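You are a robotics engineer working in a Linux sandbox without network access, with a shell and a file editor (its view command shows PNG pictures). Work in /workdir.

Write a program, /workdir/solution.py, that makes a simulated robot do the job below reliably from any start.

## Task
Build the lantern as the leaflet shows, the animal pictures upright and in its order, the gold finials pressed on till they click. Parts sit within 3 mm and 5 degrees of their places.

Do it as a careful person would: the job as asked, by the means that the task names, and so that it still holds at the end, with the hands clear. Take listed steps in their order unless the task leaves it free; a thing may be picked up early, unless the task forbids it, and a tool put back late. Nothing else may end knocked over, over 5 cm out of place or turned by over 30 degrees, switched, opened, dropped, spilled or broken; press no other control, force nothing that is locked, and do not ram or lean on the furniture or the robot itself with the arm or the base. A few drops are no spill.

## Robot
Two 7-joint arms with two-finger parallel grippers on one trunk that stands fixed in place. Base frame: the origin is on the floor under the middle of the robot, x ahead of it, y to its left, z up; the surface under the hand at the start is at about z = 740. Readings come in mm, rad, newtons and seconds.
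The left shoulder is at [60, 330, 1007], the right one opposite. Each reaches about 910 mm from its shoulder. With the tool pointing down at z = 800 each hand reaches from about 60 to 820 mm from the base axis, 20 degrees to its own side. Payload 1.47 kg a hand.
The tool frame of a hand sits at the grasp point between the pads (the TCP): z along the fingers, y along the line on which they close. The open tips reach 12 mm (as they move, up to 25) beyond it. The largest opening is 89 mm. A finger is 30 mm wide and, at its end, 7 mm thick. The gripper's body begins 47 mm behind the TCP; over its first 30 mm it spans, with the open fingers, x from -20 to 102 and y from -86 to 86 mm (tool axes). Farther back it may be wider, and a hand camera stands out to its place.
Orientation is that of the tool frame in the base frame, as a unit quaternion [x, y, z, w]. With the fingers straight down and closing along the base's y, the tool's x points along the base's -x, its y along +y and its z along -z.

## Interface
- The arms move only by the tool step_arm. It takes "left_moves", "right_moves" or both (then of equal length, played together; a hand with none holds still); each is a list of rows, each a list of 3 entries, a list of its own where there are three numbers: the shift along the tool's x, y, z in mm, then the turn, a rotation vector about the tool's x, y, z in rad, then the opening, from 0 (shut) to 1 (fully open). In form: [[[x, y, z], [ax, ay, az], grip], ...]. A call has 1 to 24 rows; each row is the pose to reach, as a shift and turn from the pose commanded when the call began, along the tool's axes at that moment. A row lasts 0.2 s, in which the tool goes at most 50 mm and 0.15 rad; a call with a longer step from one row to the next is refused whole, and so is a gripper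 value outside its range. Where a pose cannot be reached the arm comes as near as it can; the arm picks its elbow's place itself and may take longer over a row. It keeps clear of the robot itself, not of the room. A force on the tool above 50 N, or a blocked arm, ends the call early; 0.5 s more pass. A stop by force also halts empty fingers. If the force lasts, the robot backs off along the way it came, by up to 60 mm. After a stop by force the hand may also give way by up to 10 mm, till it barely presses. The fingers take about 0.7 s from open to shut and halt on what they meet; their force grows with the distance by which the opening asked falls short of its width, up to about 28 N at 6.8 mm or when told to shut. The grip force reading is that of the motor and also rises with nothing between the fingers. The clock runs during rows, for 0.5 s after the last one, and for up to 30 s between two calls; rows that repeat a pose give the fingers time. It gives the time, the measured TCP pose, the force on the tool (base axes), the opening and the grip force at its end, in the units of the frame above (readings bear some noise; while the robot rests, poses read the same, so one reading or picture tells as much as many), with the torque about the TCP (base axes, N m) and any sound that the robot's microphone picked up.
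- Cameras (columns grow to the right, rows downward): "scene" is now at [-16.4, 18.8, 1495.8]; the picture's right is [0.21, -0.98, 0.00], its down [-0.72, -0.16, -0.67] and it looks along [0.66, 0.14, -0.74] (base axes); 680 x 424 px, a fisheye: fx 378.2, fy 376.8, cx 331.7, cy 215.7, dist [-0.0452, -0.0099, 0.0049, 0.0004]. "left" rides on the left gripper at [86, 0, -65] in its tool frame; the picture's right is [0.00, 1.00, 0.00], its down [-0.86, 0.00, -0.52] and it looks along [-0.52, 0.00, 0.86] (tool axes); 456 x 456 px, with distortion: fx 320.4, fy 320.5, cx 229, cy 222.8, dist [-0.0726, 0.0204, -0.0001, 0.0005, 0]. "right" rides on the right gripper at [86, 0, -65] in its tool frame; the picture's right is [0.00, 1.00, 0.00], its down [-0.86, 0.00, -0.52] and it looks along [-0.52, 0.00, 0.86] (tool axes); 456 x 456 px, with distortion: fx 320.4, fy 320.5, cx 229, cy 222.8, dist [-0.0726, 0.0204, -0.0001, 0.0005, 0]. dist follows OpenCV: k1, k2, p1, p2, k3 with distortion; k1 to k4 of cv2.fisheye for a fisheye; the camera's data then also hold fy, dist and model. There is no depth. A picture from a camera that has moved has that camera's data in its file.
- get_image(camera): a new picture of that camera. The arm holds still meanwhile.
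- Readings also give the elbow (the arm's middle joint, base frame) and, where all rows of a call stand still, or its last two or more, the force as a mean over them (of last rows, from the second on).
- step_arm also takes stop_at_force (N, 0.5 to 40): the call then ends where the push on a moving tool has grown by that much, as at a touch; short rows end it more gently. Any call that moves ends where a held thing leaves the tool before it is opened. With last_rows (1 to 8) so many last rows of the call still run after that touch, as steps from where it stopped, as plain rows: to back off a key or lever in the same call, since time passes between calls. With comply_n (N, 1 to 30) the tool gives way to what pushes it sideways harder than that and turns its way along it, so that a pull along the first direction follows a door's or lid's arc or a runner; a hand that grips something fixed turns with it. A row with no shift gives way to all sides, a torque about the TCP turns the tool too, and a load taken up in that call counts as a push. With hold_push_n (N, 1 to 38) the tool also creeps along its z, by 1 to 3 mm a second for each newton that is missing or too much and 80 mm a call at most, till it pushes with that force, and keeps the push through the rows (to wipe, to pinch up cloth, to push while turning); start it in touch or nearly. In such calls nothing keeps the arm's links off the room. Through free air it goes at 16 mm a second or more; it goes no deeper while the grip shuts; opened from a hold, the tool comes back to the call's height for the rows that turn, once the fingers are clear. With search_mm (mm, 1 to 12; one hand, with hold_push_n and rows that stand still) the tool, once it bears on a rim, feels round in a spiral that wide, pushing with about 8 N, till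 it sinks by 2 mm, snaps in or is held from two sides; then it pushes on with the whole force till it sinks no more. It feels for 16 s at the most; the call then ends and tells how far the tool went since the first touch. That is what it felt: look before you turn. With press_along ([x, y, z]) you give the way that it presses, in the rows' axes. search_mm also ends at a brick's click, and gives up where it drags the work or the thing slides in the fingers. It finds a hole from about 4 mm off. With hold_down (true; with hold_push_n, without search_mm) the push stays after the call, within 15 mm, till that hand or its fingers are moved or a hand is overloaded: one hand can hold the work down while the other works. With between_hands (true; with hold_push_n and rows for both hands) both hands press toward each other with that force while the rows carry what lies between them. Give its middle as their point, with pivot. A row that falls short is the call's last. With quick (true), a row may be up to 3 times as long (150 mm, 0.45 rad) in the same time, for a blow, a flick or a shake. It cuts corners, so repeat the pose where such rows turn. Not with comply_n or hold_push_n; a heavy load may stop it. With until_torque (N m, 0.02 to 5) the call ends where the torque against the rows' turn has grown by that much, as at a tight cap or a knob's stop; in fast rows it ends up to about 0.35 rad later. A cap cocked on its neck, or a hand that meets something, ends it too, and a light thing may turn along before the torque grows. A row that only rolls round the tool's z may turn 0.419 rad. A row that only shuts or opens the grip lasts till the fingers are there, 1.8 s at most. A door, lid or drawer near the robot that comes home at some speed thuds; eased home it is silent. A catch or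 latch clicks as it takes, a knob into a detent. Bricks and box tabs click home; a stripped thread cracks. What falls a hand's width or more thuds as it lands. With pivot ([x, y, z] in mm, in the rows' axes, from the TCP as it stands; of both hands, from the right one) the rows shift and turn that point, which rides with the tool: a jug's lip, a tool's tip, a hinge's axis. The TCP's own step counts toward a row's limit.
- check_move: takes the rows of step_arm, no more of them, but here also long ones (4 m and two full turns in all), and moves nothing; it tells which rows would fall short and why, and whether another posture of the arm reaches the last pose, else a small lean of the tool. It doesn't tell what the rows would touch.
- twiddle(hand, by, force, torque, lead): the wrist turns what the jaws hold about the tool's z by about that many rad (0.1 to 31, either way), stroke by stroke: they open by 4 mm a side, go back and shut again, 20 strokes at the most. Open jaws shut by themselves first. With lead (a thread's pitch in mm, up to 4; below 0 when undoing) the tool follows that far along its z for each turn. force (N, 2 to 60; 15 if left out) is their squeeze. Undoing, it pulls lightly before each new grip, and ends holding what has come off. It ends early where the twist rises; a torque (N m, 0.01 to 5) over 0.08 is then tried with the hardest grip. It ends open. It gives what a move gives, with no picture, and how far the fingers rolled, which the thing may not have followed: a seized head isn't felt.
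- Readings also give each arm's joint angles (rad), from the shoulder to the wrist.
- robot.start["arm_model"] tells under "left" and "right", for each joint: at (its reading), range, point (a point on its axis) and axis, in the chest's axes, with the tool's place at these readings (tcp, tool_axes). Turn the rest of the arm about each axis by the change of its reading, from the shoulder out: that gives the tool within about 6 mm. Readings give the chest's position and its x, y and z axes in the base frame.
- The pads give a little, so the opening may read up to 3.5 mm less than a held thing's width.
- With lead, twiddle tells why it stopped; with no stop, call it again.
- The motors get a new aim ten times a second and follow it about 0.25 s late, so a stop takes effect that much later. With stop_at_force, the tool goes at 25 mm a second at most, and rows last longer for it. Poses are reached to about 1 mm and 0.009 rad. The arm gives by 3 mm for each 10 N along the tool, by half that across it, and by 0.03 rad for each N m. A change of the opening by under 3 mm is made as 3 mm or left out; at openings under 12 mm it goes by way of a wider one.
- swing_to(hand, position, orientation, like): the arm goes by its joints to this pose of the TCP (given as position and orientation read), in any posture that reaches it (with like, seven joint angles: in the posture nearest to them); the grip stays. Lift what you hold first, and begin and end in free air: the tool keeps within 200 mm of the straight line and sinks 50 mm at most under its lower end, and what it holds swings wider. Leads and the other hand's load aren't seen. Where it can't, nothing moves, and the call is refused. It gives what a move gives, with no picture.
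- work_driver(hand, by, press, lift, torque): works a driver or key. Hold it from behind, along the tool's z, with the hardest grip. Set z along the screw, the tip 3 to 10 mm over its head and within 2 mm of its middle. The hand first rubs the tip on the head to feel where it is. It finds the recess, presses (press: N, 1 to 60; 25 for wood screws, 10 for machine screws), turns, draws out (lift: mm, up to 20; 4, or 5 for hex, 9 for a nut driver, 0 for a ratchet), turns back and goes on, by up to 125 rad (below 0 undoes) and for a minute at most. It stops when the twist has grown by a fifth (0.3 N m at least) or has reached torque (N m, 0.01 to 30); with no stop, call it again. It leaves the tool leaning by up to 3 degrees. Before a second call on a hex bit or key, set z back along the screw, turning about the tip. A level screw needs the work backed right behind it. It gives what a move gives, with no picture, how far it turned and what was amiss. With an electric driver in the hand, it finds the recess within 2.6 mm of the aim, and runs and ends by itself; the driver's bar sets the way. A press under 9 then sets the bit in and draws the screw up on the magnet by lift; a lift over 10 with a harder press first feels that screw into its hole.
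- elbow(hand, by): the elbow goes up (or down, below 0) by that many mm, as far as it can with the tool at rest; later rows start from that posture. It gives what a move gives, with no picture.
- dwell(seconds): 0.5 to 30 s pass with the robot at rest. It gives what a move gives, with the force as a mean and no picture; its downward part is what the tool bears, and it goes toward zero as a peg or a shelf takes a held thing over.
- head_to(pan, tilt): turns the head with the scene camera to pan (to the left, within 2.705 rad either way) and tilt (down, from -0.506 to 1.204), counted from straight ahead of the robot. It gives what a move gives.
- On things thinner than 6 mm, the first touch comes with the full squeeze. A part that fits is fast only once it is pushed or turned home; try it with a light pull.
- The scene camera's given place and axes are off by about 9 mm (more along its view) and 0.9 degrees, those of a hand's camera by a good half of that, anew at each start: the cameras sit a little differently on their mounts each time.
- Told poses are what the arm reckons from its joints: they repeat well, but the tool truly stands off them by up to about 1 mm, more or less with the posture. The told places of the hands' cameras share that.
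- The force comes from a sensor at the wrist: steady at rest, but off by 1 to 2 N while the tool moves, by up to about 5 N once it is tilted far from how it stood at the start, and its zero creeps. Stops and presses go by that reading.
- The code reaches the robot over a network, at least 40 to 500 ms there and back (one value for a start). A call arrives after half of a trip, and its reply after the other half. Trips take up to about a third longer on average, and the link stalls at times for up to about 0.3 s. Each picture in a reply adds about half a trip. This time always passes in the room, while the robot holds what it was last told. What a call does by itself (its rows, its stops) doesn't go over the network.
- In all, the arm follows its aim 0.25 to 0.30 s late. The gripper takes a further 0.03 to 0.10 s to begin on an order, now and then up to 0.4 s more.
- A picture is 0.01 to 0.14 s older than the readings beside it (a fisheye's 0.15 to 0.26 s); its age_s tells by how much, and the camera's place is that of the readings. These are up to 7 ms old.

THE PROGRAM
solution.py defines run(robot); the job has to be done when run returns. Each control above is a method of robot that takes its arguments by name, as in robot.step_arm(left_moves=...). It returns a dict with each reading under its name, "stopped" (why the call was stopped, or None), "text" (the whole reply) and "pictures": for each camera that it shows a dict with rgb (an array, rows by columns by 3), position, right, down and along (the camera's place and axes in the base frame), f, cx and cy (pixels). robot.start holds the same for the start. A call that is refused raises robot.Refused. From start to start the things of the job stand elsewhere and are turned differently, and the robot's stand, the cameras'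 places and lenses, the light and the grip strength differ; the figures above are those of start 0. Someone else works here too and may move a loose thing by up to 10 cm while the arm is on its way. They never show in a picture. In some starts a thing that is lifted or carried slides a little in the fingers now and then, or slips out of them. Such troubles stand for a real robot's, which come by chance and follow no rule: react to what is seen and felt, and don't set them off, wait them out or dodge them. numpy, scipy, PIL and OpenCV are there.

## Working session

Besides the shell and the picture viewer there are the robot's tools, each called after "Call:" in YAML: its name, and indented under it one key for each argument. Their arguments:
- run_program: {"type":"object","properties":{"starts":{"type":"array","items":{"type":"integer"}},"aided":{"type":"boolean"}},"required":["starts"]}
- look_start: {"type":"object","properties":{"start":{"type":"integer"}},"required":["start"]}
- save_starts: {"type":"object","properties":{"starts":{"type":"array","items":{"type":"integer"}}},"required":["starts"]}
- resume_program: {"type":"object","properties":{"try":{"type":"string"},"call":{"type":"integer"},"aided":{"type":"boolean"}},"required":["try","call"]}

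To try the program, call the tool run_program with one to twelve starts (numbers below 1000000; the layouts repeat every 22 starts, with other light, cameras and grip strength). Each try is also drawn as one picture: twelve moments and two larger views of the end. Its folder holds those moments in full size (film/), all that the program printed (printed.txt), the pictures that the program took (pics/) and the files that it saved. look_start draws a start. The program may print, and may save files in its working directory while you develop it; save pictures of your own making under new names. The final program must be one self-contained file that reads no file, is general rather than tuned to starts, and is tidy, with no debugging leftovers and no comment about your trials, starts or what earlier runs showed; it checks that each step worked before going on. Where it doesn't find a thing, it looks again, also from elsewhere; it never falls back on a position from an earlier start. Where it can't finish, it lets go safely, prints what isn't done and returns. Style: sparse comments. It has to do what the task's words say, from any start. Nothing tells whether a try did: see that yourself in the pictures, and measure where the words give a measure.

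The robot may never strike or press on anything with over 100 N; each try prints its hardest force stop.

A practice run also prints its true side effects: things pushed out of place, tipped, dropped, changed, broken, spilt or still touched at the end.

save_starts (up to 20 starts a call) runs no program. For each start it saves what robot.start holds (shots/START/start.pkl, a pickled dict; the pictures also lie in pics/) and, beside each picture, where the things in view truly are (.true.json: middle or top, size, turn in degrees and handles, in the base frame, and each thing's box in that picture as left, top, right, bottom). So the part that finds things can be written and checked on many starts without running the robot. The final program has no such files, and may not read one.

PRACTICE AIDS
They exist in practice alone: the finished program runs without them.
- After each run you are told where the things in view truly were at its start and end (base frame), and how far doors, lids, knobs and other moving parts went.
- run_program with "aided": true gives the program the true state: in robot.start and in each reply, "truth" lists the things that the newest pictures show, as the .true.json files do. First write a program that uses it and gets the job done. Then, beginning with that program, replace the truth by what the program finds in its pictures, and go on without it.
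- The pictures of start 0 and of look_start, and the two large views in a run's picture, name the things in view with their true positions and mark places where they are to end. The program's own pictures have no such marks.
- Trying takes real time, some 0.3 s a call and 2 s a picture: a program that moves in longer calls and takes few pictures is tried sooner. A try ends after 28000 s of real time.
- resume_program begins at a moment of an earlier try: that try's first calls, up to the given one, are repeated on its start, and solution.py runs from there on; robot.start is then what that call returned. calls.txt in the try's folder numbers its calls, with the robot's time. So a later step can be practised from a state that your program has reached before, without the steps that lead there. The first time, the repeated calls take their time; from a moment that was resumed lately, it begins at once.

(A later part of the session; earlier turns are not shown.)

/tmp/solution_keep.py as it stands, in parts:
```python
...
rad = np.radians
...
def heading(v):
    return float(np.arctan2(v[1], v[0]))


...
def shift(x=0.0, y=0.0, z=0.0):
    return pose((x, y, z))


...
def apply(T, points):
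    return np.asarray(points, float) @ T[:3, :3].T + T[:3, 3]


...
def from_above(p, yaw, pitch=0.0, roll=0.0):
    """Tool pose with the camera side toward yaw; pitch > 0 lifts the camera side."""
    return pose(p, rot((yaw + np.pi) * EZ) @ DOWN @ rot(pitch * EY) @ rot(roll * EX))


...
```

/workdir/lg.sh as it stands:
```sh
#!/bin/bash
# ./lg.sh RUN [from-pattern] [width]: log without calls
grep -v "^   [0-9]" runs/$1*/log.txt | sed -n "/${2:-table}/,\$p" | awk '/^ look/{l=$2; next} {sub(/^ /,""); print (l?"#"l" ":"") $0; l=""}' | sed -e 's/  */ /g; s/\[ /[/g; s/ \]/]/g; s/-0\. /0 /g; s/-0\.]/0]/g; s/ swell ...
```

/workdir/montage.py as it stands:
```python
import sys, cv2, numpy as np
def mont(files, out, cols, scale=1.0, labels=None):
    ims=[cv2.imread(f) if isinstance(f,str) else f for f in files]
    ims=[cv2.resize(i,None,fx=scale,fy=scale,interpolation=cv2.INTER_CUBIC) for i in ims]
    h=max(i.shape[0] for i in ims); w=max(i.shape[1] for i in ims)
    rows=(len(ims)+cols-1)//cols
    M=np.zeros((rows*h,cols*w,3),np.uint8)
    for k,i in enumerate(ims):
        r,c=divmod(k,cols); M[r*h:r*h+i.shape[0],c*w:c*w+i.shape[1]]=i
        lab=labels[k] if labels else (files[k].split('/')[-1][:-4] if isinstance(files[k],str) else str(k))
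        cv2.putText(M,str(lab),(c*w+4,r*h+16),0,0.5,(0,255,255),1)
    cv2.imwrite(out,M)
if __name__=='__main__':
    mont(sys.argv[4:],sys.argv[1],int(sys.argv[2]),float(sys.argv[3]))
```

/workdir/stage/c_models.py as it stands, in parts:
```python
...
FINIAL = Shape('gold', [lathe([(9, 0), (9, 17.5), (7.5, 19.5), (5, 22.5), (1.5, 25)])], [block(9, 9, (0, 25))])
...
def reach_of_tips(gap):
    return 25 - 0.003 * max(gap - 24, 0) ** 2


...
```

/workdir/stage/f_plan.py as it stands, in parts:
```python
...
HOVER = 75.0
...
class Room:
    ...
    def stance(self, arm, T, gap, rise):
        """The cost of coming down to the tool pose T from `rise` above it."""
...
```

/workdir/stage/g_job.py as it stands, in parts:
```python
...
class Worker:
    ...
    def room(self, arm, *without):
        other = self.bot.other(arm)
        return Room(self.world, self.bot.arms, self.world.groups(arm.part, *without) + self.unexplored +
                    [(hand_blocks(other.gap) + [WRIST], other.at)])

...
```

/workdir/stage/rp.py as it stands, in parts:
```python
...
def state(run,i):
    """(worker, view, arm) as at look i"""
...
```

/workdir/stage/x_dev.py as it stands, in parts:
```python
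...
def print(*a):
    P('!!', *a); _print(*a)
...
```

```bash
cd /workdir && ./lg.sh 027_start0 "PLAN finial" 170 | head -70; echo ------; ./lg.sh 027_start101 "PLAN finial" 170 | head -70
```

```text
PLAN finial [419. 261.] -> [490. 149.] ['l5:0.8', 'l5:1.2'] 12s call 369 real 876
#62 FIT locate finial 0.77 54 moved [0.4 0 0] deg [2. 0. 0.] sw -0.29 ERR [0.3 0.4 0]
FIT locate finial 0.81 56 moved [0. 0.1 0] deg [-0.9 0. 0] sw -0.22 ERR [0.4 0.4 0]
#63 HELD finial 0.54 51 moved [2.8 2.8 -0.4] deg [-0.1 0. 0.] ERR [3. 2.9 -0.4] was ERR [0.2 0. -0.1]
LANTERN 0.69 325 [0.1 -0.1 0.4] -0.55 deg sw 0.07 -> [541.5 201.1] -0.32
LOWER finial from 12 short 11.0 slid 0.4 off [0.7 0.1]
#64 HELD finial 0.65 65 moved [1.2 1.3 0] deg [0.1 0 0.] ERR [4.3 4.9 -0.5] was ERR [3.1 3.6 -0.5]
MISSED [0.1 -0.1] next [-0.5 0.8]
LOWER finial from 11 short 0.5 slid 0.4 off [0.5 -0.1]
#65 LANTERN 0.66 376 [-0.5 -0.9 0.2] 0.15 deg sw 0.03 -> [541. 200.3] -0.17
FIT shows finial 0.53 27 moved [-0.3 -0.2 -0.5] deg [-0.1 0. 0] sw -0.04 ERR [0.5 1.3 -1.8]
PRESS finial height -0.2 clicks 1
PLAN finial [688. 74.] -> [593. 252.] ['l0:0.0', 'l0:0.0', 'l5:0.0', 'l5:2.0'] 11s call 404 real 969
#66 FIT locate finial 0.69 50 moved [3.4 0 0] deg [-167.9 0 0] sw -0.10 ERR [192.2 -68.8 -161.]
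FIT locate finial 0.80 55 moved [0.1 0 0] deg [-1.3 0. 0.] sw -0.12 ERR [192.3 -68.8 -161.]
!! finial: it lies otherwise than it seemed
PLAN finial [668. 81.] -> [593. 252.] ['l1:0.0', 'l1:0.0', 'l5:0.0', 'l5:2.0'] 10s call 408 real 992
#67 FIT locate finial 0.68 49 moved [0 0.8 0] deg [4.1 0. 0] sw -0.34 ERR [192.2 -68. -161.]
FIT locate finial 0.61 42 moved [0.1 0.6 0] deg [-0.7 0. 0.] sw -0.23 ERR [192.2 -67.8 -161.]
#68 HELD finial 0.53 49 moved [2.1 0. -1.3] deg [0. 0. 0] ERR [-82.5 -129.9 -112.8] was ERR [-84.6 -129.9 -111.5]
LOWER finial from 12 short -1.4 slid 1.3 off [0.5 -0.7]
#69 FIT locate finial 0.68 48 moved [-1.4 -3.2 0] deg [-0.8 0. 0] sw -0.27 ERR [-85.9 -133.2 -161.]
FIT locate finial 0.71 47 moved [0 -0.5 0] deg [-0.2 0 0] sw -0.17 ERR [-85.9 -133.3 -161.]
#70 HELD finial 0.70 61 moved [-2.9 -2.4 -1.] deg [-0.5 0 -0.1] ERR [101.9 101.5 35.7] was ERR [104.8 103.9 36.8]
LANTERN 0.54 265 [-2.3 -0.6 0.4] 0.21 deg sw 0.00 -> [538.7 199.7] 0.04
LOWER finial from 12 short 0.5 slid 1.0 off [0.5 -0.5]
#71 LANTERN 0.56 353 [0.8 0.1 0.2] 0.12 deg sw 0.00 -> [539.5 199.7] 0.16
FIT shows finial 0.47 25 moved [0.1 0.2 -0.3] deg [0. 0. 0.] sw -0.03 ERR [103.4 105.1 -0.6]
NOT SHOWN
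PRESS finial height -0.2 clicks 1
PLAN finial [759. 132.] -> [592. 148.] ['l4:0.6', 'l4:0.0', 'r2:0.0', 'r2:3.6'] 6s call 453 real 1105
#72 FIT locate finial 0.87 59 moved [-0.1 0.8 0] deg [3.2 0. 0.] sw -0.69 ERR [277.7 -26.1 -161.]
FIT locate finial 0.60 39 moved [0.5 0.3 0] deg [0.3 0. 0.] sw -0.18 ERR [278.3 -26.2 -161.]
#73 HELD finial 0.57 47 moved [2.3 0 -3.] deg [0 0 0.] ERR [-81. -129.6 -114.] was ERR [-83.3 -129.6 -111.]
LOWER finial from 12 short -3.2 slid 3.0 off [0.2 -0.1]
#74 FIT locate finial 0.65 45 moved [-1.8 1.6 0] deg [-1. 0. 0] sw -0.07 ERR [-218.3 -67.4 0]
FIT locate finial 0.70 47 moved [0 -0.5 0] deg [-1.2 0. 0] sw -0.03 ERR [-218.4 -67.5 0]
#75 HELD finial 0.50 38 moved [-0.3 5.5 -0.5] deg [0 0. 0.1] ERR [103.9 5. 35.] was ERR [104.2 -0.5 35.5]
LANTERN 0.70 366 [0.6 0.6 0.1] -0.05 deg sw 0.01 -> [540.1 200.4] 0.11
LOWER finial from 12 short 11.4 slid 0.5 off [1.4 -0.1]
#76 HELD finial 0.72 55 moved [0.2 1.5 -0.2] deg [-0.2 0 -0.1] ERR [104.5 1.2 10.7] was ERR [104.3 -0.3 10.9]
MISSED [0.8 0.2] next [-0.8 -0.2]
LOWER finial from 11 short 10.6 slid 0.7 off [0.3 1.1]
MISSED [-1.8 0.] next [-0.2 -0.5]
LOWER finial from 11 short 11.2 slid 0.7 off [0.4 0.9]
MISSED [-0.9 -0.2] next [0.2 -1.2]
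LOWER finial from 11 short 11.0 slid 0.7 off [0.3 0.1]
MISSED [0.3 -1.1] next [0. 1.5]
LOWER finial from 11 short 11.1 slid 0.7 off [0.5 0.1]
MISSED [0.1 1.8] next [2. -0.2]
LOWER finial from 11 short 11.0 slid 0.7 off [1. 0.1]
MISSED [2. 0.9] next [-1. -1.8]
LOWER finial from 11 short 10.9 slid 0.7 off [0.3 0.1]
MISSED [-0.8 -1.6] next [-1. 1.2]
LOWER finial from 11 short 11.0 slid 0.7 off [1.1 0.7]
MISSED [-1.5 2.3] next [1.8 -1.2]
LOWER finial from 11 short 10.9 slid 0.7 off [1.2 0]
MISSED [2. -0.3] next [-0.2 0.8]
LOWER finial from 11 short 10.9 slid 0.7 off [0.7 0.7]
MISSED [-0.8 1.1] next [1.2 -2.]
!! finial: it does not go in
PLAN finial [593. 150.] -> [592. 148.] ['r10:0.0', 'r10:1.6'] 0s call 512 real 1291
#77 HELD finial 0.66 45 moved [-0.3 0.5 -0.1] deg [0.1 0. 0.1] ERR [104.2 1.2 36.2] was ERR [104.5 0.7 36.3]
LANTERN 0.74 358 [0.5 -0.3 0.1] 0.10 deg sw 0.01 -> [540.5 200.1] 0.20
LOWER finial from 12 short 10.8 slid 0.8 off [0.8 0.1]
#78 HELD finial 0.68 51 moved [0.2 1. -0.3] deg [-0.1 0. -0.1] ERR [105.8 1.3 10.2] was ERR [105.6 0.3 10.4]
MISSED [0.1 0.7] next [0. -0.8]
LOWER finial from 11 short 10.5 slid 1.1 off [0.6 0.4]
MISSED [-0.2 -0.2] next [1. -0.8]
LOWER finial from 11 short 10.5 slid 1.1 off [0.7 -0.3]
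------
PLAN finial [418. 114.] -> [490. 146.] ['l5:0.8', 'l5:1.2'] 18s call 406 real 1076
#66 FIT locate finial 0.92 65 moved [-0.7 -0.7 0] deg [-0.5 0 0] sw -0.52 ERR [46. -152.6 0]
FIT locate finial 0.78 54 moved [0.1 0 0] deg [-1. 0 0] sw -0.30 ERR [46.1 -152.6 0]
#67 HELD finial 0.58 56 moved [1.8 2.1 -1.1] deg [0.3 0. 0.1] ERR [122.2 -105.4 196.3] was ERR [120.5 -107.5 197.4]
LANTERN 0.56 308 [-1.5 -0.7 0] -0.02 deg sw -0.02 -> [540.2 197.8] -0.02
LOWER finial from 12 short 1.9 slid 1.1 off [0.8 -0.2]
#68 LANTERN 0.63 356 [-0.3 -0.3 0.1] -0.30 deg sw 0.00 -> [539.8 197.5] -0.32
FIT shows finial 0.49 24 moved [0.1 -0.4 -0.5] deg [-0.1 0 0.] sw -0.07 ERR [118.6 -108.6 160.1]
NOT SHOWN
PRESS finial height -0.4 clicks 1
PLAN finial [523. -59.] -> [592. 145.] ['r2:0.0', 'r2:3.6'] 9s call 437 real 1189
#69 FIT locate finial 0.88 64 moved [0.3 0.4 0] deg [1.7 0 0.] sw -0.65 ERR [154.5 -325. 0]
FIT locate finial 0.80 59 moved [-0.4 0.5 0] deg [-0.6 0. 0] sw -0.47 ERR [154.5 -324.9 0]
!! finial: swing_to was refused: it found no way there; nothing moved
PLAN finial [523. -58.] -> [592. 145.] ['r10:0.0', 'r10:3.5'] 0s call 449 real 1218
!! finial: swing_to was refused: it found no way there; nothing moved
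#70 HELD finial 0.70 70 moved [-0.1 -0.3 -1.1] deg [0 0. 0.] ERR [155.5 -325.6 49.] was ERR [155.6 -325.2 50.]
LOWER finial from 12 short -1.2 slid 1.0 off [0. 0.4]
PLAN finial [523. -58.] -> [592. 145.] ['r2:0.0', 'r2:3.6'] 10s call 457 real 1245
#71 FIT locate finial 0.82 59 moved [2.1 1.3 0] deg [-1.6 0. 0] sw -0.60 ERR [156.6 -323.6 -0.1]
FIT locate finial 0.69 46 moved [-0.6 0.4 0] deg [-0.2 0. 0] sw -0.35 ERR [156.4 -323.6 -0.1]
!! finial: swing_to was refused: it found no way there; nothing moved
PLAN finial [525. -58.] -> [592. 249.] ['r10:0.0', 'r10:0.0', 'l5:0.0', 'l5:2.0'] 1s call 465 real 1266
#72 HELD finial 0.70 56 moved [0. 0. -3.3] deg [-0.1 0. 0] ERR [27.5 -251.7 46.7] was ERR [27.5 -251.8 49.9]
LOWER finial from 12 short -3.1 slid 3.3 off [-0.3 0.7]
#73 FIT locate finial 0.68 48 moved [-2. 0 0] deg [-1.7 0. 0] sw -0.10 ERR [24.5 -252. 0]
FIT locate finial 0.74 49 moved [0 -0.4 0] deg [-0.3 0. 0] sw -0.07 ERR [24.5 -252. 0]
#74 HELD finial 0.74 60 moved [-2.3 -1.9 -0.5] deg [-0.2 0 -0.1] ERR [221. -6.8 196.9] was ERR [223.3 -4.8 197.4]
LANTERN 0.54 300 [-0.3 1.8 0.] -0.21 deg sw 0.00 -> [539.5 199.4] -0.53
LOWER finial from 12 short 11.9 slid 0.5 off [1.3 -0.3]
#75 HELD finial 0.79 51 moved [-0.3 -0.1 0.1] deg [-0.1 0 0] ERR [224. -3.3 172.5] was ERR [224.2 -3.2 172.4]
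MISSED [0.8 -0.9] next [-0.2 0.2]
LOWER finial from 12 short 1.6 slid 0.4 off [0.7 -1.1]
#76 LANTERN 0.66 374 [0.3 -0.4 0.1] -0.11 deg sw -0.01 -> [539.7 199.] -0.64
FIT shows finial 0.67 37 moved [0.3 0.2 -0.8] deg [-0.1 0. 0] sw -0.19 ERR [223.6 -3.4 159.7]
PRESS finial height -0.2 clicks 1
PLAN finial [378. 243.] -> [488. 252.] ['l5:4.4', 'l5:1.2'] 6s call 514 real 1417
#77 FIT locate finial 0.96 47 moved [-0.4 1. 0] deg [3. 0. 0.] sw -0.03 ERR [0.6 0. 0]
FIT locate finial 0.94 46 moved [0 -0.1 0] deg [0.4 0. 0.] sw -0.03 ERR [0.5 0 0]
#78 HELD finial 0.69 54 moved [1.8 -2.1 -0.5] deg [0 0 -0.1] ERR [0.8 -3.4 -0.3] was ERR [-1. -1.3 0.1]
LANTERN 0.61 282 [0.5 0.1 0.2] -0.29 deg sw 0.00 -> [540.2 199.1] -0.94
LOWER finial from 12 short 11.8 slid 0.5 off [0.8 0.4]
#79 HELD finial 0.71 55 moved [0.2 -0.1 0.] deg [0. 0 0.] ERR [1.3 -3. -0.5] was ERR [1. -2.9 -0.5]
MISSED [0.2 0.] next [-1. -0.2]
LOWER finial from 12 short 11.9 slid 0.4 off [1. 0.4]
MISSED [-1.1 -1.2] next [-0.5 1.]
LOWER finial from 12 short 11.8 slid 0.4 off [1.4 0.5]
MISSED [-1. -0.3] next [0.2 1.2]
LOWER finial from 12 short 11.4 slid 0.4 off [0.8 0.4]
MISSED [0. 0.6] next [1. -1.]
LOWER finial from 11 short 11.8 slid 0.4 off [1.5 0.2]
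MISSED [0.4 -2.] next [1.5 0.]
LOWER finial from 12 short 11.7 slid 0.4 off [0.5 0.8]
MISSED [1.8 -1.1] next [1.5 1.]
LOWER finial from 12 short 11.4 slid 0.4 off [-0.1 0.6]
MISSED [2.1 0.6] next [-0.8 1.8]
LOWER finial from 11 short 1.1 slid 0.4 off [1.1 0]
#80 LANTERN 0.63 344 [-0.4 -0.6 0.1] 0.51 deg sw 0.00 -> [539.7 198.5] -0.42
FIT shows finial 0.60 31 moved [0.6 0.9 -0.4] deg [-0.1 0. 0] sw -0.10 ERR [0.7 -1.2 -1.9]
PRESS finial height -0.2 clicks 1
PLAN finial [537. -221.] -> [591. 146.] ['r1:0.0', 'r1:0.0', 'r2:0.0', 'r2:3.6'] 4s call 559 real 1602
#81 FIT locate finial 0.73 54 moved [-0.2 -0.9 0] deg [2.7 0 0.] sw -0.54 ERR [61.2 -472.3 -161.]
FIT locate finial 0.71 52 moved [0. 0. 0] deg [-0.1 0. 0] sw -0.31 ERR [61.2 -472.7 -161.]
#82 HELD finial 0.50 49 moved [1.8 0 -1.5] deg [0 0. 0.] ERR [-90.5 -249.8 -112.5] was ERR [-92.3 -249.8 -110.9]
LOWER finial from 12 short -1.7 slid 1.5 off [0.1 0.4]
#83 FIT locate finial 0.70 51 moved [-1.4 -1.8 0] deg [-1.7 0. 0] sw -0.32 ERR [-93.9 -251.8 -161.]
FIT locate finial 0.73 48 moved [0 0.1 0] deg [0.3 0. 0.] sw -0.25 ERR [-93.9 -251.3 -161.]
#84 HELD finial 0.59 44 moved [-0.3 6. -0.6] deg [0. 0. 0.1] ERR [102.7 -99.9 36.3] was ERR [103. -105.8 36.9]
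LANTERN 0.60 355 [0.4 1.4 0.1] 0.47 deg sw 0.00 -> [540.2 199.9] 0.04
LOWER finial from 12 short 11.5 slid 0.6 off [0.8 0.4]
```

```bash
cd /workdir && ./lg.sh 027_start103 "PLAN finial" 170 | head -90; cat runs/027_start103/printed.txt | head -40
```

```text
PLAN finial [627. -338.] -> [539. 49.] ['r5:0.8', 'r5:1.2'] 15s call 381 real 863
#65 FIT locate finial 0.84 58 moved [1.8 0.3 0] deg [155.2 0 0.] sw -0.48 ERR [0.6 -0.5 0]
FIT locate finial 0.91 62 moved [0 -0.1 0] deg [0.4 0. 0] sw -0.43 ERR [0.6 -0.6 0]
!! finial: it lies otherwise than it seemed
PLAN finial [579. 260.] -> [643. 153.] ['l0:0.0', 'l0:0.0', 'l5:0.0', 'l5:6.4'] 17s call 387 real 894
#66 FIT locate finial 0.62 42 moved [0.1 -0.8 0] deg [0.6 0 0.] sw -0.18 ERR [-50.7 598. 0]
FIT locate finial 0.65 43 moved [0.5 -0.6 0] deg [0.7 0. 0.] sw -0.18 ERR [-50.7 598. 0]
#67 HELD finial 0.78 68 moved [-5.3 0.3 -5.2] deg [-0.2 0 0.] ERR [-261.6 348.6 44.8] was ERR [-256.3 348.3 50.]
LOWER finial from 12 short -5.2 slid 5.2 off [-0.2 -1.]
#68 FIT locate finial 0.88 58 moved [5.5 -3.6 0] deg [-0.6 0. 0] sw -0.50 ERR [-251. 344.4 0]
FIT locate finial 0.69 44 moved [0.1 -0.2 0] deg [-0.9 0. 0] sw -0.25 ERR [-250.9 344.2 0]
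#69 HELD finial 0.73 65 moved [0.1 -6. -2.2] deg [0.2 0 0.] ERR [22.9 492.8 195.7] was ERR [22.8 498.8 197.9]
LANTERN 0.58 306 [-0.1 -0.9 0.3] 0.02 deg sw 0.00 -> [590.6 100.1] -0.08
LOWER finial from 12 short 11.2 slid 2.2 off [1.5 -0.2]
#70 HELD finial 0.71 62 moved [0. -1. -0.3] deg [0.2 0 0.] ERR [23. 496.9 171.6] was ERR [23. 497.9 171.9]
MISSED [0. -0.2] next [-0.2 1.]
LOWER finial from 11 short 10.7 slid 2.5 off [0.1 -0.1]
MISSED [-0.4 0.9] next [1.2 0.]
LOWER finial from 11 short 10.7 slid 2.5 off [0.9 -0.3]
MISSED [1.1 -0.8] next [-1.2 -0.8]
LOWER finial from 11 short 10.4 slid 2.5 off [0.9 -0.3]
MISSED [-1.4 -1.3] next [1.2 1.]
LOWER finial from 10 short 10.4 slid 2.5 off [0.5 -0.3]
MISSED [0.9 0.6] next [-1.8 0.5]
LOWER finial from 10 short 10.5 slid 2.5 off [0.7 -0.2]
MISSED [-2. -0.3] next [0.2 -1.8]
LOWER finial from 10 short 10.2 slid 2.5 off [0.4 0.4]
MISSED [0.8 -1.9] next [-1.2 1.5]
LOWER finial from 10 short 10.3 slid 2.5 off [0.4 -1.6]
MISSED [-2.7 1.2] next [0.2 2.2]
LOWER finial from 10 short 10.5 slid 2.5 off [0.8 -0.2]
MISSED [0.1 1.7] next [2.2 0.8]
LOWER finial from 10 short 10.4 slid 2.5 off [0.9 -0.1]
MISSED [1.9 -0.2] next [-0.5 -1.8]
!! finial: it does not go in
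#71 HELD finial 0.63 56 moved [-0.5 0.2 0.8] deg [-0.2 0 0.] ERR [-251.2 344.8 50.8] was ERR [-250.7 344.6 50.]
LOWER finial from 12 short -5.9 slid 1.7 off [-0.1 -0.1]
PLAN finial [382. -2.] -> [539. 48.] ['l5:0.8', 'l5:1.2'] 11s call 457 real 1111
#72 FIT locate finial 0.79 53 moved [-1.2 0.3 0] deg [-3.3 0. 0] sw -0.46 ERR [-252. 344.5 0]
FIT locate finial 0.77 49 moved [0.1 -0.2 0] deg [-1.3 0. 0] sw -0.29 ERR [-251.9 344.3 0]
#73 HELD finial 0.75 64 moved [2.2 2.8 -0.5] deg [0.3 0 0.1] ERR [-79. 397.6 197.3] was ERR [-81.1 394.8 197.8]
LANTERN 0.74 334 [0.1 0.8 0.4] -0.16 deg sw 0.02 -> [590.8 100.8] -0.24
LOWER finial from 12 short 0.7 slid 0.5 off [1.2 -0.6]
#74 LANTERN 0.67 377 [-0.7 -0.6 0.2] 0.37 deg sw 0.07 -> [590. 100.3] 0.13
FIT shows finial 0.54 27 moved [-0.1 -0.2 -0.4] deg [-0.1 0. 0] sw -0.07 ERR [-81.9 393.9 160.3]
PRESS finial height -0.4 clicks 1
PLAN finial [609. -351.] -> [642. 152.] ['r0:0.0', 'r0:0.0', 'l5:0.0', 'l5:6.4'] 6s call 487 real 1204
#75 FIT locate finial 0.94 66 moved [1.1 0.4 0] deg [-0.4 0. 0.] sw -0.66 ERR [1.6 -0.2 -0.1]
FIT locate finial 0.89 63 moved [0 0.1 0] deg [-0.6 0. 0.] sw -0.55 ERR [1.6 -0.1 -0.1]
#76 HELD finial 0.83 77 moved [-5.3 0.1 -4.] deg [-0.1 0 0] ERR [-4.8 -0.1 -3.7] was ERR [0.4 -0.2 0.3]
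LOWER finial from 12 short -4.0 slid 4.0 off [-0.2 0.2]
#77 FIT locate finial 0.68 45 moved [4.9 1.5 0] deg [-1.8 0. 0] sw -0.27 ERR [-0.6 -0.5 0]
FIT locate finial 0.69 42 moved [0. -0.2 0] deg [-1.1 0 0] sw -0.14 ERR [-0.6 -0.7 0]
#78 HELD finial 0.62 54 moved [0.1 -5.5 -1.] deg [0.1 0. 0.] ERR [-0.3 -5.5 -1.] was ERR [-0.4 0. 0.]
LANTERN 0.67 342 [-0.1 -0.6 0.2] 0.06 deg sw 0.00 -> [589.9 99.7] 0.19
LOWER finial from 12 short 10.9 slid 1.0 off [1.2 0.1]
#79 HELD finial 0.68 56 moved [-0.1 -1.5 -0.4] deg [-0.1 0 0] ERR [-0.1 -6.7 -1.7] was ERR [0 -5.2 -1.2]
MISSED [-0.2 -0.3] next [0.5 0.8]
LOWER finial from 11 short 10.6 slid 1.4 off [0.3 -0.6]
MISSED [0.1 0.5] next [1.2 -0.5]
LOWER finial from 11 short 10.6 slid 1.4 off [1.4 0.2]
MISSED [1.5 -1.6] next [-1.5 0.]
LOWER finial from 11 short 10.4 slid 1.4 off [0.5 0.1]
MISSED [-1.4 -0.5] next [1.5 0.5]
LOWER finial from 10 short 10.4 slid 1.4 off [0.3 1.]
MISSED [2.5 0.1] next [-0.8 1.5]
LOWER finial from 10 short 10.6 slid 1.4 off [1. 0.2]
MISSED [-0.6 0.7] next [-0.2 -1.8]
LOWER finial from 11 short 10.5 slid 1.4 off [0.4 0.1]
MISSED [0.1 -2.1] next [1.2 1.]
LOWER finial from 11 short 10.4 slid 1.4 off [1. 0]
MISSED [1.2 -0.1] next [0.8 2.]
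LOWER finial from 10 short 10.6 slid 1.4 off [0.4 -0.2]
MISSED [0.6 1.7] next [-1.8 1.5]
LOWER finial from 11 short 10.5 slid 1.4 off [1. -0.4]
MISSED [-2. 0.9] next [-1.5 -1.8]
!! finial: it does not go in
PLAN finial [640. 149.] -> [538. 152.] ['l10:0.0', 'l10:0.1'] 0s call 544 real 1404
#80 HELD finial 0.73 63 moved [-0.7 0.7 -0.1] deg [0.1 0. 0.] ERR [3.8 -3.3 -1.6] was ERR [4.5 -4. -1.5]
LANTERN 0.60 267 [1.1 0.2 0.2] -0.13 deg sw 0.00 -> [591. 99.9] 0.06
LOWER finial from 12 short 10.5 slid 1.5 off [1.9 0.]
#81 HELD finial 0.76 68 moved [0.9 -0.9 0.1] deg [0 0 0] ERR [4.4 -4.6 -1.6] was ERR [3.5 -3.7 -1.7]
MISSED [-0.3 -0.7] next [0.2 0.8]
LOWER finial from 11 short 10.6 slid 1.5 off [0.4 -0.4]
MISSED [0 0.7] next [1.2 -0.2]
LOWER finial from 11 short 10.6 slid 1.5 off [0.2 0.3]
MISSED [1.4 -0.4] next [-1.5 0.2]
LOWER finial from 11 short 10.8 slid 1.5 off [0.7 0.3]
MISSED [-1.7 -0.6] next [-1. 1.2]
LOWER finial from 11 short 10.8 slid 1.5 off [1.1 0.2]
candle: it went astray
finial: it lies otherwise than it seemed
finial: it does not go in
finial: it does not go in
finial: it does not go in
finial: it went astray
finial: it does not go in
finial: it does not go in
finial: it does not go in
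finial: the fingertips cannot get at it
finial: it went astray
not finished: it went astray
```

```bash
cd /workdir && for s in 0 101 103; do echo == $s; ./lg.sh 027_start$s "PLAN finial" 170 | grep -B6 -A3 "cannot get" | head -12; done; ./lg.sh 027_start103 "PLAN finial" 170 | sed -n '90,200p' | grep -v "MISSED\|LOWER finial from 1[01]"
```

```text
== 0
LOWER finial from 17 short 17.6 slid -3.9 off [1.3 0.1]
MISSED [-1.7 0.5] next [1.2 1.2]
LOWER finial from 18 short 8.2 slid -3.9 off [0.6 0.]
#87 HELD finial 0.44 23 moved [0.3 -0.2 -0.3] deg [-0.1 0 0] ERR [106.2 -7.8 7.4] was ERR [105.9 -7.5 7.7]
#88 LANTERN 0.71 398 [-0.4 0.6 0.1] -0.28 deg sw -0.02 -> [539.5 200.7] 0.23
FIT shows finial 0.57 29 moved [-0.9 0.1 0] deg [-0.1 0. 0] sw -0.06 ERR [102.9 1. -0.5]
!! finial: the fingertips cannot get at it
#95 !! finial: it is not to be seen
#102 !! finial: it is not to be seen
#109 !! finial: it is not to be seen
== 101
MISSED [0.4 -0.6] next [0. -2.2]
LOWER finial from 11 short 10.4 slid 0.5 off [1. 0.2]
MISSED [0 -1.4] next [-2. -1.2]
LOWER finial from 10 short 0.0 slid 0.5 off [0.8 0.3]
#92 LANTERN 0.66 388 [0.5 -0.2 -0.2] -0.05 deg sw 0.00 -> [540.4 199.4] 0.36
FIT shows finial 0.50 26 moved [-0.6 -0.3 -0.5] deg [-0.1 0. 0] sw -0.05 ERR [104.1 -104.5 -1.1]
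!! finial: the fingertips cannot get at it
#99 !! finial: it is not to be seen
#106 !! finial: it is not to be seen
#113 !! finial: it is not to be seen
== 103
LOWER finial from 13 short 12.6 slid 0.7 off [0.3 0.2]
MISSED [0.1 -1.1] next [-2. 1.]
LOWER finial from 13 short 2.4 slid 0.7 off [0.2 0.2]
#106 LANTERN 0.66 392 [-0.7 -0.3 0.2] -0.02 deg sw 0.00 -> [592.2 100.1] 0.36
FIT shows finial 0.44 22 moved [0.3 0.5 0.3] deg [0 0 0] sw -0.05 ERR [2.2 0.2 -1.1]
NOT SHOWN
!! finial: the fingertips cannot get at it
PLAN finial [702. -7.] -> [644. 152.] ['r9:1.5', 'r9:0.0', 'l5:0.0', 'l5:6.4'] 5s call 782 real 2228
#107 FIT locate finial 0.82 54 moved [0.5 -1.7 0] deg [3.8 0. 0.] sw -0.26 ERR [1.2 -0.7 0]
FIT locate finial 0.81 54 moved [0.2 -0.4 0] deg [-0.3 0. 0] sw -0.13 ERR [1. -0.7 0]
!! finial: it does not go in
#82 HELD finial 0.66 54 moved [-0.3 0.1 0.7] deg [-0.1 0 0] ERR [0.9 -0.1 -5.4] was ERR [1.2 -0.3 -6.1]
LOWER finial from 12 short -5.9 slid 0.7 off [0 0.4]
PLAN finial [381. 3.] -> [539. 152.] ['l5:0.8', 'l5:1.2'] 9s call 582 real 1566
#83 FIT locate finial 0.76 51 moved [-1.5 -0.1 0] deg [-1.1 0. 0] sw -0.36 ERR [0 0.2 0]
FIT locate finial 0.67 42 moved [0.1 -0.2 0] deg [-1.2 0. 0] sw -0.18 ERR [0. 0 0]
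!! finial: it went astray
#85 find finial []
#92 find finial [('0.41', 232, 122)]
PLAN finial [232. 122.] -> [539. 152.] ['r2:0.0', 'r2:3.6'] 6s call 625 real 1628
#93 FIT locate finial 0.67 47 moved [0.2 -0.4 0] deg [-2.2 0. 0] sw -0.43 ERR [1.4 0.4 0]
FIT locate finial 0.53 35 moved [-0.5 0.1 0] deg [0.3 0. 0.] sw -0.26 ERR [0.9 0.5 0]
#94 HELD finial 0.74 72 moved [5.8 -0.1 -0.5] deg [0 0 0] ERR [6.5 -0.1 0.4] was ERR [0.8 0 0.9]
LANTERN 0.50 282 [1.4 0.7 0.3] -0.05 deg sw -0.00 -> [592.3 100.6] 0.02
LOWER finial from 12 short 12.5 slid 0.5 off [0.6 1.5]
#95 HELD finial 0.62 55 moved [0.8 -0.2 -0.2] deg [-0.2 0 -0.1] ERR [7.9 0. 0] was ERR [7.1 0.2 0.1]
LOWER finial from 12 short 12.2 slid 0.7 off [0.5 0.2]
LOWER finial from 12 short 12.4 slid 0.7 off [-0.1 0.9]
LOWER finial from 12 short 12.1 slid 0.7 off [0 0.4]
LOWER finial from 12 short 12.1 slid 0.7 off [0.1 0.6]
LOWER finial from 12 short 12.2 slid 0.7 off [-0.1 0.2]
LOWER finial from 12 short 12.0 slid 0.7 off [-0.2 1.2]
LOWER finial from 12 short 12.2 slid 0.7 off [1. 1.]
LOWER finial from 12 short 12.2 slid 0.7 off [0.7 0.9]
LOWER finial from 12 short 12.2 slid 0.7 off [0.4 1.]
!! finial: it does not go in
#96 HELD finial 0.71 71 moved [0.4 -0.1 -0.1] deg [0.3 0. 0.1] ERR [0.4 1.6 -6.6] was ERR [0.1 1.7 -6.6]
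LOWER finial from 12 short -6.4 slid 0.7 off [-0.8 0]
PLAN finial [232. 122.] -> [540. 153.] ['r2:0.0', 'r2:3.6'] 7s call 674 real 1798
#97 FIT locate finial 0.77 54 moved [-0.1 -1. 0] deg [0.3 0. 0.] sw -0.49 ERR [0.8 0.6 0]
FIT locate finial 0.57 39 moved [-0.5 0.3 0] deg [-0.2 0. 0] sw -0.22 ERR [0.4 0.5 0]
#98 HELD finial 0.70 64 moved [5.3 0.1 -0.5] deg [0.1 0. 0.] ERR [6.3 0.6 0.7] was ERR [1. 0.6 1.2]
LANTERN 0.57 321 [0.5 -0.3 0.2] 0.19 deg sw -0.00 -> [592.8 100.4] 0.21
LOWER finial from 12 short 12.3 slid 0.5 off [0.4 -0.5]
#99 HELD finial 0.68 59 moved [0.8 -0.4 -0.2] deg [-0.4 0 -0.1] ERR [6.7 0.4 -0.1] was ERR [5.9 0.8 0.1]
LOWER finial from 12 short 12.4 slid 0.7 off [-0.1 0.8]
LOWER finial from 12 short 12.5 slid 0.7 off [0.3 0.3]
LOWER finial from 12 short 11.8 slid 0.7 off [0.2 0.8]
LOWER finial from 12 short 12.2 slid 0.7 off [0.5 0.1]
LOWER finial from 12 short 12.2 slid 0.7 off [0.5 1.2]
LOWER finial from 12 short 12.2 slid 0.7 off [-0.1 0.8]
LOWER finial from 12 short 12.5 slid 0.7 off [0.6 -0.1]
LOWER finial from 13 short 12.6 slid 0.7 off [0.9 0.2]
LOWER finial from 13 short 12.3 slid 0.7 off [0.2 0.2]
!! finial: it does not go in
PLAN finial [542. 154.] -> [541. 152.] ['r10:0.0', 'r10:2.0'] 0s call 710 real 1933
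#100 HELD finial 0.68 61 moved [1. 0.3 0.] deg [0. 0 0.1] ERR [7.7 -0.2 0.3] was ERR [6.7 -0.6 0.2]
LANTERN 0.59 321 [-0.4 -0.3 0.2] -0.07 deg sw -0.00 -> [592.5 100.1] 0.14
LOWER finial from 12 short 12.5 slid 0.6 off [0.4 0.5]
#101 HELD finial 0.63 56 moved [0. 0.1 0] deg [-0.1 0 0.] ERR [7.3 0.3 0.1] was ERR [7.3 0.2 0.2]
LOWER finial from 12 short 12.4 slid 0.6 off [0.7 1.2]
LOWER finial from 12 short 12.4 slid 0.6 off [0.4 0.7]
LOWER finial from 12 short 12.6 slid 0.6 off [0.9 -0.1]
LOWER finial from 13 short 12.2 slid 0.6 off [-0.2 1.]
LOWER finial from 12 short 12.2 slid 0.6 off [0.4 0.6]
LOWER finial from 12 short 12.3 slid 0.6 off [0.1 0.8]
LOWER finial from 12 short 12.3 slid 0.6 off [1.3 0.5]
LOWER finial from 12 short 12.3 slid 0.6 off [0.4 0.5]
LOWER finial from 12 short 12.3 slid 0.6 off [0.3 -0.3]
!! finial: it does not go in
#102 HELD finial 0.76 72 moved [0.1 -0.3 0.1] deg [0 0 0.] ERR [0. 1.2 -6.9] was ERR [0 1.5 -7.]
LOWER finial from 12 short -6.7 slid 0.5 off [0.2 0.5]
PLAN finial [232. 121.] -> [540. 152.] ['r2:0.0', 'r2:3.6'] 8s call 745 real 2078
#103 FIT locate finial 0.78 54 moved [1.2 0.2 0] deg [0.8 0. 0.] sw -0.53 ERR [0.6 0.7 -0.1]
FIT locate finial 0.58 38 moved [0.1 0.5 0] deg [-1.1 0. 0] sw -0.17 ERR [0.9 0.8 -0.1]
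#104 HELD finial 0.64 57 moved [6.5 0.2 -0.5] deg [0. 0. 0.1] ERR [6.3 0.4 0.5] was ERR [-0.3 0.2 1.1]
LANTERN 0.58 330 [0.5 0.2 0.3] 0.24 deg sw -0.02 -> [592.9 100.3] 0.38
LOWER finial from 12 short 12.8 slid 0.5 off [0.4 0.4]
#105 HELD finial 0.62 58 moved [1. -0.2 -0.2] deg [-0.3 0 -0.1] ERR [8.1 -0.3 0.4] was ERR [7.1 -0.1 0.6]
```

```bash
cd /workdir && grep -n -A22 "look 83 " runs/027_start103/log.txt | cut -c1-260; cat > stage/t7.py <<'E'
from rp import *
for run,i in (('027_start0',88),('027_start101',92),('027_start103',106)):
    s,v,near=state(run,i)
    part=[t for t in s.built if t.shape is FINIAL][-1]
    for part in [t for t in s.built if t.shape is FINIAL]:
        top=apply(part.T,(0,0,25)); out=[]
        for arm in s.bot.arms:
            cs=[]
            for spin in rad(np.arange(0,360,30)):
                T = from_above(top, heading(top - arm.chain.shoulder) + spin) @ shift(z=-reach_of_tips(0))
                cs.append(s.room(arm,part).stance(arm,T,0,HOVER))
            out.append(np.array(cs))
        print(run,top,near.name,*out)
E
cd stage && python3 t7.py
```

```text
749: look 83 left call 585
750- FIT locate finial 0.76 51 moved [-1.5 -0.1 -0. ] deg [-1.1  0.  -0. ] swell -0.36 ERR [-0.   0.2 -0. ]
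751- FIT locate finial 0.67 42 moved [ 0.1 -0.2 -0. ] deg [-1.2  0.  -0. ] swell -0.18 ERR [ 0. -0. -0.]
752-   586 step_ l 3  t1108 [352.5   2.9 830.3] F [-1.   0.8  1.6] g 33.6  
753-   587 step_ l 13 5 t1111 [351.4   4.  766.4] F [-1.3  0.6  1.3] g 33.6  
754-   588 step_ l 1  t1112 [351.4   4.2 766.3] F [-1.3  0.6  1.5] g 17.2  
755-   589 step_ l 8  t1114 [351.7   3.7 841.9] F [-0.8  0.6  1.5] g 15.2  
756-   590 swing l 0  t1116 [351.6   3.4 841.8] F [-0.8  0.6  1.2] g 0.0 stopped (left hand): the held thing left the tool; the commanded pose is now the measured one 
757-!! finial: it went astray
758-   591 step_ l 1  t1117 [351.6   3.4 841.8] F [-1.1  0.6  1.3] g 88.8  
759-   592 swing l 0  t1120 [350.1  48.8 921.5] F [-0.4  0.3  1. ] g 88.8  
760-   593 swing l 0  t1122 [ 340.    32.5 1060.5] F [ 0.   1.4 -0.1] g 88.8  
761- look 84 left call 595
762-   596 swing l 0  t1125 [ 420.   106.6 1041.1] F [ 0.4  1.9 -0.7] g 88.8  
763- look 85 left call 598
764- find finial []
765-   599 swing l 0  t1129 [ 420.7  345.7 1065.9] F [ 0.   0.7 -0.3] g 88.8  
766-   600 swing l 0  t1130 [ 259.4  540.1 1100.4] F [-0.2 -0.1  0.3] g 88.8  
767- look 86 scene call 602
768-   603 swing l 0  t1134 [ 426.9  532.3 1089.3] F [-0.5 -0.8  1.1] g 88.8  
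769- look 87 left call 605
770-   606 swing l 0  t1137 [ 683.8  510.  1089.5] F [-0.5 -0.1  0.8] g 88.8  
771- look 88 left call 608
027_start0 [488.4 147.6 922. ] right [inf inf inf inf inf inf inf inf inf inf inf inf] [ 0.  0.  0.  0.  0.  0. inf  0.  0.  0.  0.  0.]
027_start0 [487.5 251.6 922. ] right [ 0.  0.  0.  0.  0.  0. inf  0.  0.  0.  0.  0.] [inf inf inf inf inf inf inf inf inf inf inf inf]
027_start0 [591.5 252.6 922. ] right [ 0.  0.  0.  0.  0.  0. inf  0.  0. inf inf  0.] [inf inf inf inf inf inf inf inf inf inf inf inf]
027_start0 [592.4 148.6 922. ] right [inf inf inf inf inf inf inf inf inf inf inf inf] [inf inf inf inf inf inf inf inf inf inf inf inf]
027_start101 [591.6 252.  922. ] right [0.  0.  0.  0.  0.  0.  inf 0.  0.  0.2 0.1 0. ] [inf inf inf inf inf inf inf inf inf inf inf inf]
027_start101 [592.3 148.  922. ] right [inf inf inf inf inf inf inf inf inf inf inf inf] [inf inf inf inf inf inf inf inf inf inf inf inf]
027_start101 [488.3 147.3 922. ] right [inf inf inf inf inf inf inf inf inf inf inf inf] [ 0.  0.  0.  0.  0.  0. inf  0.  0.  0.  0.  0.]
027_start101 [487.6 251.3 922. ] right [ 0.  0.  0.  0.  0.  0. inf  0.  0.  0.  0.  0.] [inf inf inf inf inf inf inf inf inf inf inf inf]
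027_start103 [541.3  48.  922. ] right [inf inf inf inf inf inf inf inf inf inf inf inf] [ 0.  0.  0.  0.  0.  0. inf  0.  0.  0.  0.  0.]
027_start103 [540.6 152.  922. ] right [inf inf inf inf inf inf inf inf inf inf inf inf] [inf inf inf inf inf inf inf inf inf inf inf inf]
```

```bash
cd /workdir && for k in candle post rabbit dog cat bear rail frame; do echo $k $(cat runs/02[3-7]*/log.txt | grep "LOWER $k" | awk '{printf "%s/%s ", $6,$8}'); done; ./lg.sh 027_start0 table 150 | sed -n 1,75p | grep -v "^FIT locate\|find"
```

```text
candle 1.1/[-0.2 1.2/[ 0.8/[-0.1 13.7/1.1 -1.1/0.7 13.5/-0.4 13.9/0.0 -0.7/-0.4
post 0.9/[ 1.0/[ -0.1/[-0.3 0.9/[ 0.4/[ 1.1/[ -0.6/[-0.3 0.5/[ 0.5/[0.4 1.0/[ 14.9/[ 14.9/[-0.2 -0.5/[ 1.2/[ 0.6/-0.9 1.1/-0.8 0.1/-0.5 0.7/-0.8 -3.2/14.3 0.2/-1.3 14.5/-1.0 -0.8/-0.4 0.8/-1.0 0.3/-0.6 0.6/-0.7 0.5/1.5 0.4/-0.5
rabbit 0.3/[-0. 0.6/[-0.8 -0.9/[ 0.1/-0.3 -0.4/-0.5 -0.0/-0.2
dog 0.2/[ 0.3/[-0.5 0.1/[0.9 0.4/-0.6 0.4/-1.2 0.5/14.5
cat 0.2/[-0.2 -2.9/[0.2 -0.6/[-0.2 -0.8/0.8 -10.1/18.2 0.3/-0.8
bear 1.3/[-0.1 0.5/[-0.8 -0.5/[0.2 0.2/-0.3 0.1/-0.3 0.4/-0.5
rail 42.9/[ 43.4/[0.1 42.3/[ 30.0/[0.8 30.0/[ 29.0/[ 5.5/[1.7 40.9/[ 40.5/[ 40.1/[0.5 39.4/[ 38.7/[ 37.7/[0.8 37.7/[ 34.1/[ 33.8/[0.8 32.1/[0.6 29.8/[0.8 26.7/[ 25.2/[ -0.9/[1. 21.8/[ 21.8/[-0. -1.4/[ 42.4/[ 42.2/[ 41.7/[ 41.4/[ 40.1/[ 37.4/[0.5 36.5/[1.1 35.5/[ 35.0/[ 33.4/[0.4 32.5/[ 31.4/[ 27.1/[ 30.9/[0.8 29.6/[0.5 8.4/[ -1.3/[ 23.2/[ 22.5/[1. 22.1/[0.9 22.0/[1.2 21.3/[1.3 21.6/[0.9 -1.2/[0.2 -0.9/[-0. -0.4/0.2 22.2/0.4 -0.5/0.2 -0.3/0.2 -0.9/0.4 22.2/0.5 0.2/0.3 23.1/0.7 0.1/0.5 0.2/-0.7 0.7/-1.2 -0.2/0.1 -0.8/0.4 0.4/2.4 22.1/-0.7 2.1/-3.8
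frame 22.3/[-0.5 0.5/[1.2 1.3/-1.4 0.1/-0.0 -0.0/-0.5
table [176. -432.] [812. 876.]
#1 table [176. -432.] [1048. 876.]
#10 FIT slide BASE 0.33 771 moved [-8. -19.8 0.] deg [0. 0. -1.6] sw 0.46 
CAL left 0.99 2517 [-3.2 1. 9.9] [0.25, -0.7, -0.01] spread [0.13, 0.11, 0.14] [0.03, 0.04, 0.04] base [540.3 199.9] z 0.49 yaw 0.07 sw -0.01
#17 FIT slide BASE 0.37 683 moved [0.3 -0.3 0.] deg [0. 0. -0.1] sw -0.02 
CAL right 0.98 2037 [0.8 -3.2 4.2] [-0.46, 0.28, -0.33] spread [0.11, 0.12, 0.07] [0.04, 0.04, 0.04] base [540.2 199.9] z 0.23 yaw 0.03 sw 0.04
PLAN candle [666. 199.] -> [540. 200.] ['l0:0.0', 'l0:0.2'] 0s call 66 real 142
#18 FIT locate candle 0.90 131 moved [-0.7 0.6 0] deg [0. 0. -1.6] sw -0.18 ERR [-0.9 0.7 0]
#19 HELD candle 0.71 176 moved [0.2 0 -1.1] deg [-0.3 -0.3 0.] ERR [-1. 0.7 0.1] was ERR [-1.1 0.7 1.2]
LANTERN 0.95 515 [-0.1 0.6 0.5] 0.04 deg sw 0.11 -> [540.1 200.5] 0.06
LOWER candle from 18 short 13.7 slid 1.1 off [-0.3 0]
#20 HELD candle 0.76 157 moved [0.5 -0.2 0.4] deg [0.1 -0.1 0.] ERR [-0.6 0.3 0] was ERR [-1. 0.5 -0.4]
MISSED [-0.1 0] next [1. 0.]
LOWER candle from 14 short -1.1 slid 0.7 off [-0.9 0.8]
#21 LANTERN 0.94 557 [0.1 -0.2 0.5] -0.04 deg sw 0.10 -> [540.2 200.3] 0.02
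FIT shows candle 0.97 121 moved [0.7 0 -0.7] deg [0.1 0.2 0] sw -0.02 ERR [-0.1 0.3 -0.2]
PLAN post [707. 292.] -> [592. 252.] ['l0:0.0', 'l0:0.0'] 1s call 92 real 199
#22 FIT locate post 0.92 123 moved [0.3 -0.5 0] deg [0. 0. 0] sw -0.58 ERR [-0.1 -0.6 0]
#23 HELD post 0.62 220 moved [1.1 0.1 0.9] deg [-0.2 0 0] ERR [0.4 -0.1 1.2] was ERR [-0.7 -0.2 0.3]
LANTERN 0.86 323 [0. -0.5 0.4] 0.00 deg sw 0.21 -> [540.2 199.7] 0.02
LOWER post from 17 short 0.6 slid -0.9 off [3.8 0.8]
#24 LANTERN 0.94 477 [-0.1 0.2 0.4] 0.08 deg sw -0.04 -> [540.1 199.9] 0.11
FIT shows post 0.86 159 moved [0 0 -0.1] deg [-0.4 -0.1 -0.3] sw -0.08 ERR [0. 0 0.3]
PLAN post [702. 342.] -> [592. 148.] ['l0:0.0', 'l0:0.0'] 1s call 112 real 240
#25 FIT locate post 0.95 127 moved [0. -0.8 0] deg [0. 0. -0.1] sw -0.61 ERR [0.1 -0.1 0]
#26 HELD post 0.58 200 moved [1.4 -0.1 0.8] deg [0.1 0 0] ERR [0.4 -0.1 0.7] was ERR [-0.9 0 -0.1]
LANTERN 0.92 390 [-0.2 0.6 -0.2] 0.01 deg sw 0.51 -> [539.9 200.5] 0.12
LOWER post from 17 short 1.1 slid -0.8 off [1.8 -0.5]
#27 LANTERN 0.81 474 [-0.7 0 0.2] -0.19 deg sw 0.25 -> [539.3 200.5] -0.07
FIT shows post 0.82 152 moved [0.2 -0.2 0.] deg [-0.3 0. -0.2] sw 0.02 ERR [-0.6 0.2 0.2]
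PLAN post [698. 392.] -> [487. 253.] ['l0:0.0', 'l0:0.0'] 0s call 132 real 277
#28 FIT locate post 0.95 127 moved [0.2 -0.6 0] deg [0. 0. -0.5] sw -0.63 ERR [-0.2 -0.1 0]
#29 HELD post 0.62 234 moved [0.4 0.2 0.5] deg [-0.1 0 0] ERR [-0.3 0.8 0.5] was ERR [-0.7 0.6 0]
LANTERN 1.00 301 [1. -0.3 0.3] 0.09 deg sw 0.08 -> [540.2 200.2] 0.01
LOWER post from 17 short 0.1 slid -0.5 off [1.4 0]
#30 LANTERN 0.95 363 [-0.3 -0.1 0.3] 0.21 deg sw 0.04 -> [540. 200.1] 0.22
FIT shows post 0.88 158 moved [-0.2 -0.2 -0.2] deg [-0.1 -0.2 -0.1] sw -0.23 ERR [-0.4 -0.3 0.1]
PLAN post [693. 441.] -> [488. 148.] ['l0:0.0', 'l0:0.0'] 0s call 152 real 315
#31 FIT locate post 0.95 140 moved [0.2 -0.8 0] deg [0. 0. -0.6] sw -0.54 ERR [0.2 -0.5 0]
#32 HELD post 0.61 214 moved [0.4 0.3 0.8] deg [0 0. 0.1] ERR [-0.4 0.6 0] was ERR [-0.8 0.3 -0.8]
LANTERN 0.98 385 [-0.4 0.4 -0.1] -0.13 deg sw 0.01 -> [539.6 200.4] 0.09
LOWER post from 17 short 0.7 slid -0.8 off [0.9 0]
#33 LANTERN 0.94 434 [0. -0.2 0.1] -0.19 deg sw -0.03 -> [539.6 200.2] -0.10
FIT shows post 0.87 156 moved [-0.1 -0.2 -0.2] deg [-0.1 -0.2 -0.1] sw -0.21 ERR [-0.6 0.1 -0.1]
PLAN rabbit [621. 685.] -> [488. 200.] ['l0:0.0', 'l0:0.0'] 0s call 174 real 355
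#34 FIT locate rabbit 0.90 135 moved [3.6 1.6 -0.1] deg [-2.9 0 0.2] sw 0.23 ERR [-0.2 1.7 -0.1]
#35 HELD rabbit 0.77 258 moved [0.2 -0.3 0.3] deg [0.3 0. -0.1] ERR [-0.2 -0.5 -0.4] was ERR [-0.4 -0.2 -0.7]
LANTERN 0.88 509 [0.6 -1. 0] 0.26 deg sw -0.03 -> [540.2 199.2] 0.16
LOWER rabbit from 141 short 0.1 slid -0.3 off [0.6 0.2]
#36 LANTERN 0.89 686 [0.1 0.6 0.6] -0.07 deg sw -0.09 -> [540.4 199.8] 0.09
FIT shows rabbit 0.67 80 moved [0. 0 0.] deg [0. 0 -0.2] sw 0.00 ERR [0.4 -0.3 0.6]
PLAN dog [646. 567.] -> [540. 148.] ['l0:0.0', 'l0:0.0'] 0s call 197 real 417
#37 FIT locate dog 0.97 145 moved [2.1 -2.4 0] deg [-2.1 0 0.3] sw -0.51 ERR [-0.1 -2.1 0]
#38 HELD dog 0.81 259 moved [-0.2 0.1 0.6] deg [0.2 0. 0.] ERR [0.6 0.2 0.5] was ERR [0.7 0.1 -0.1]
```

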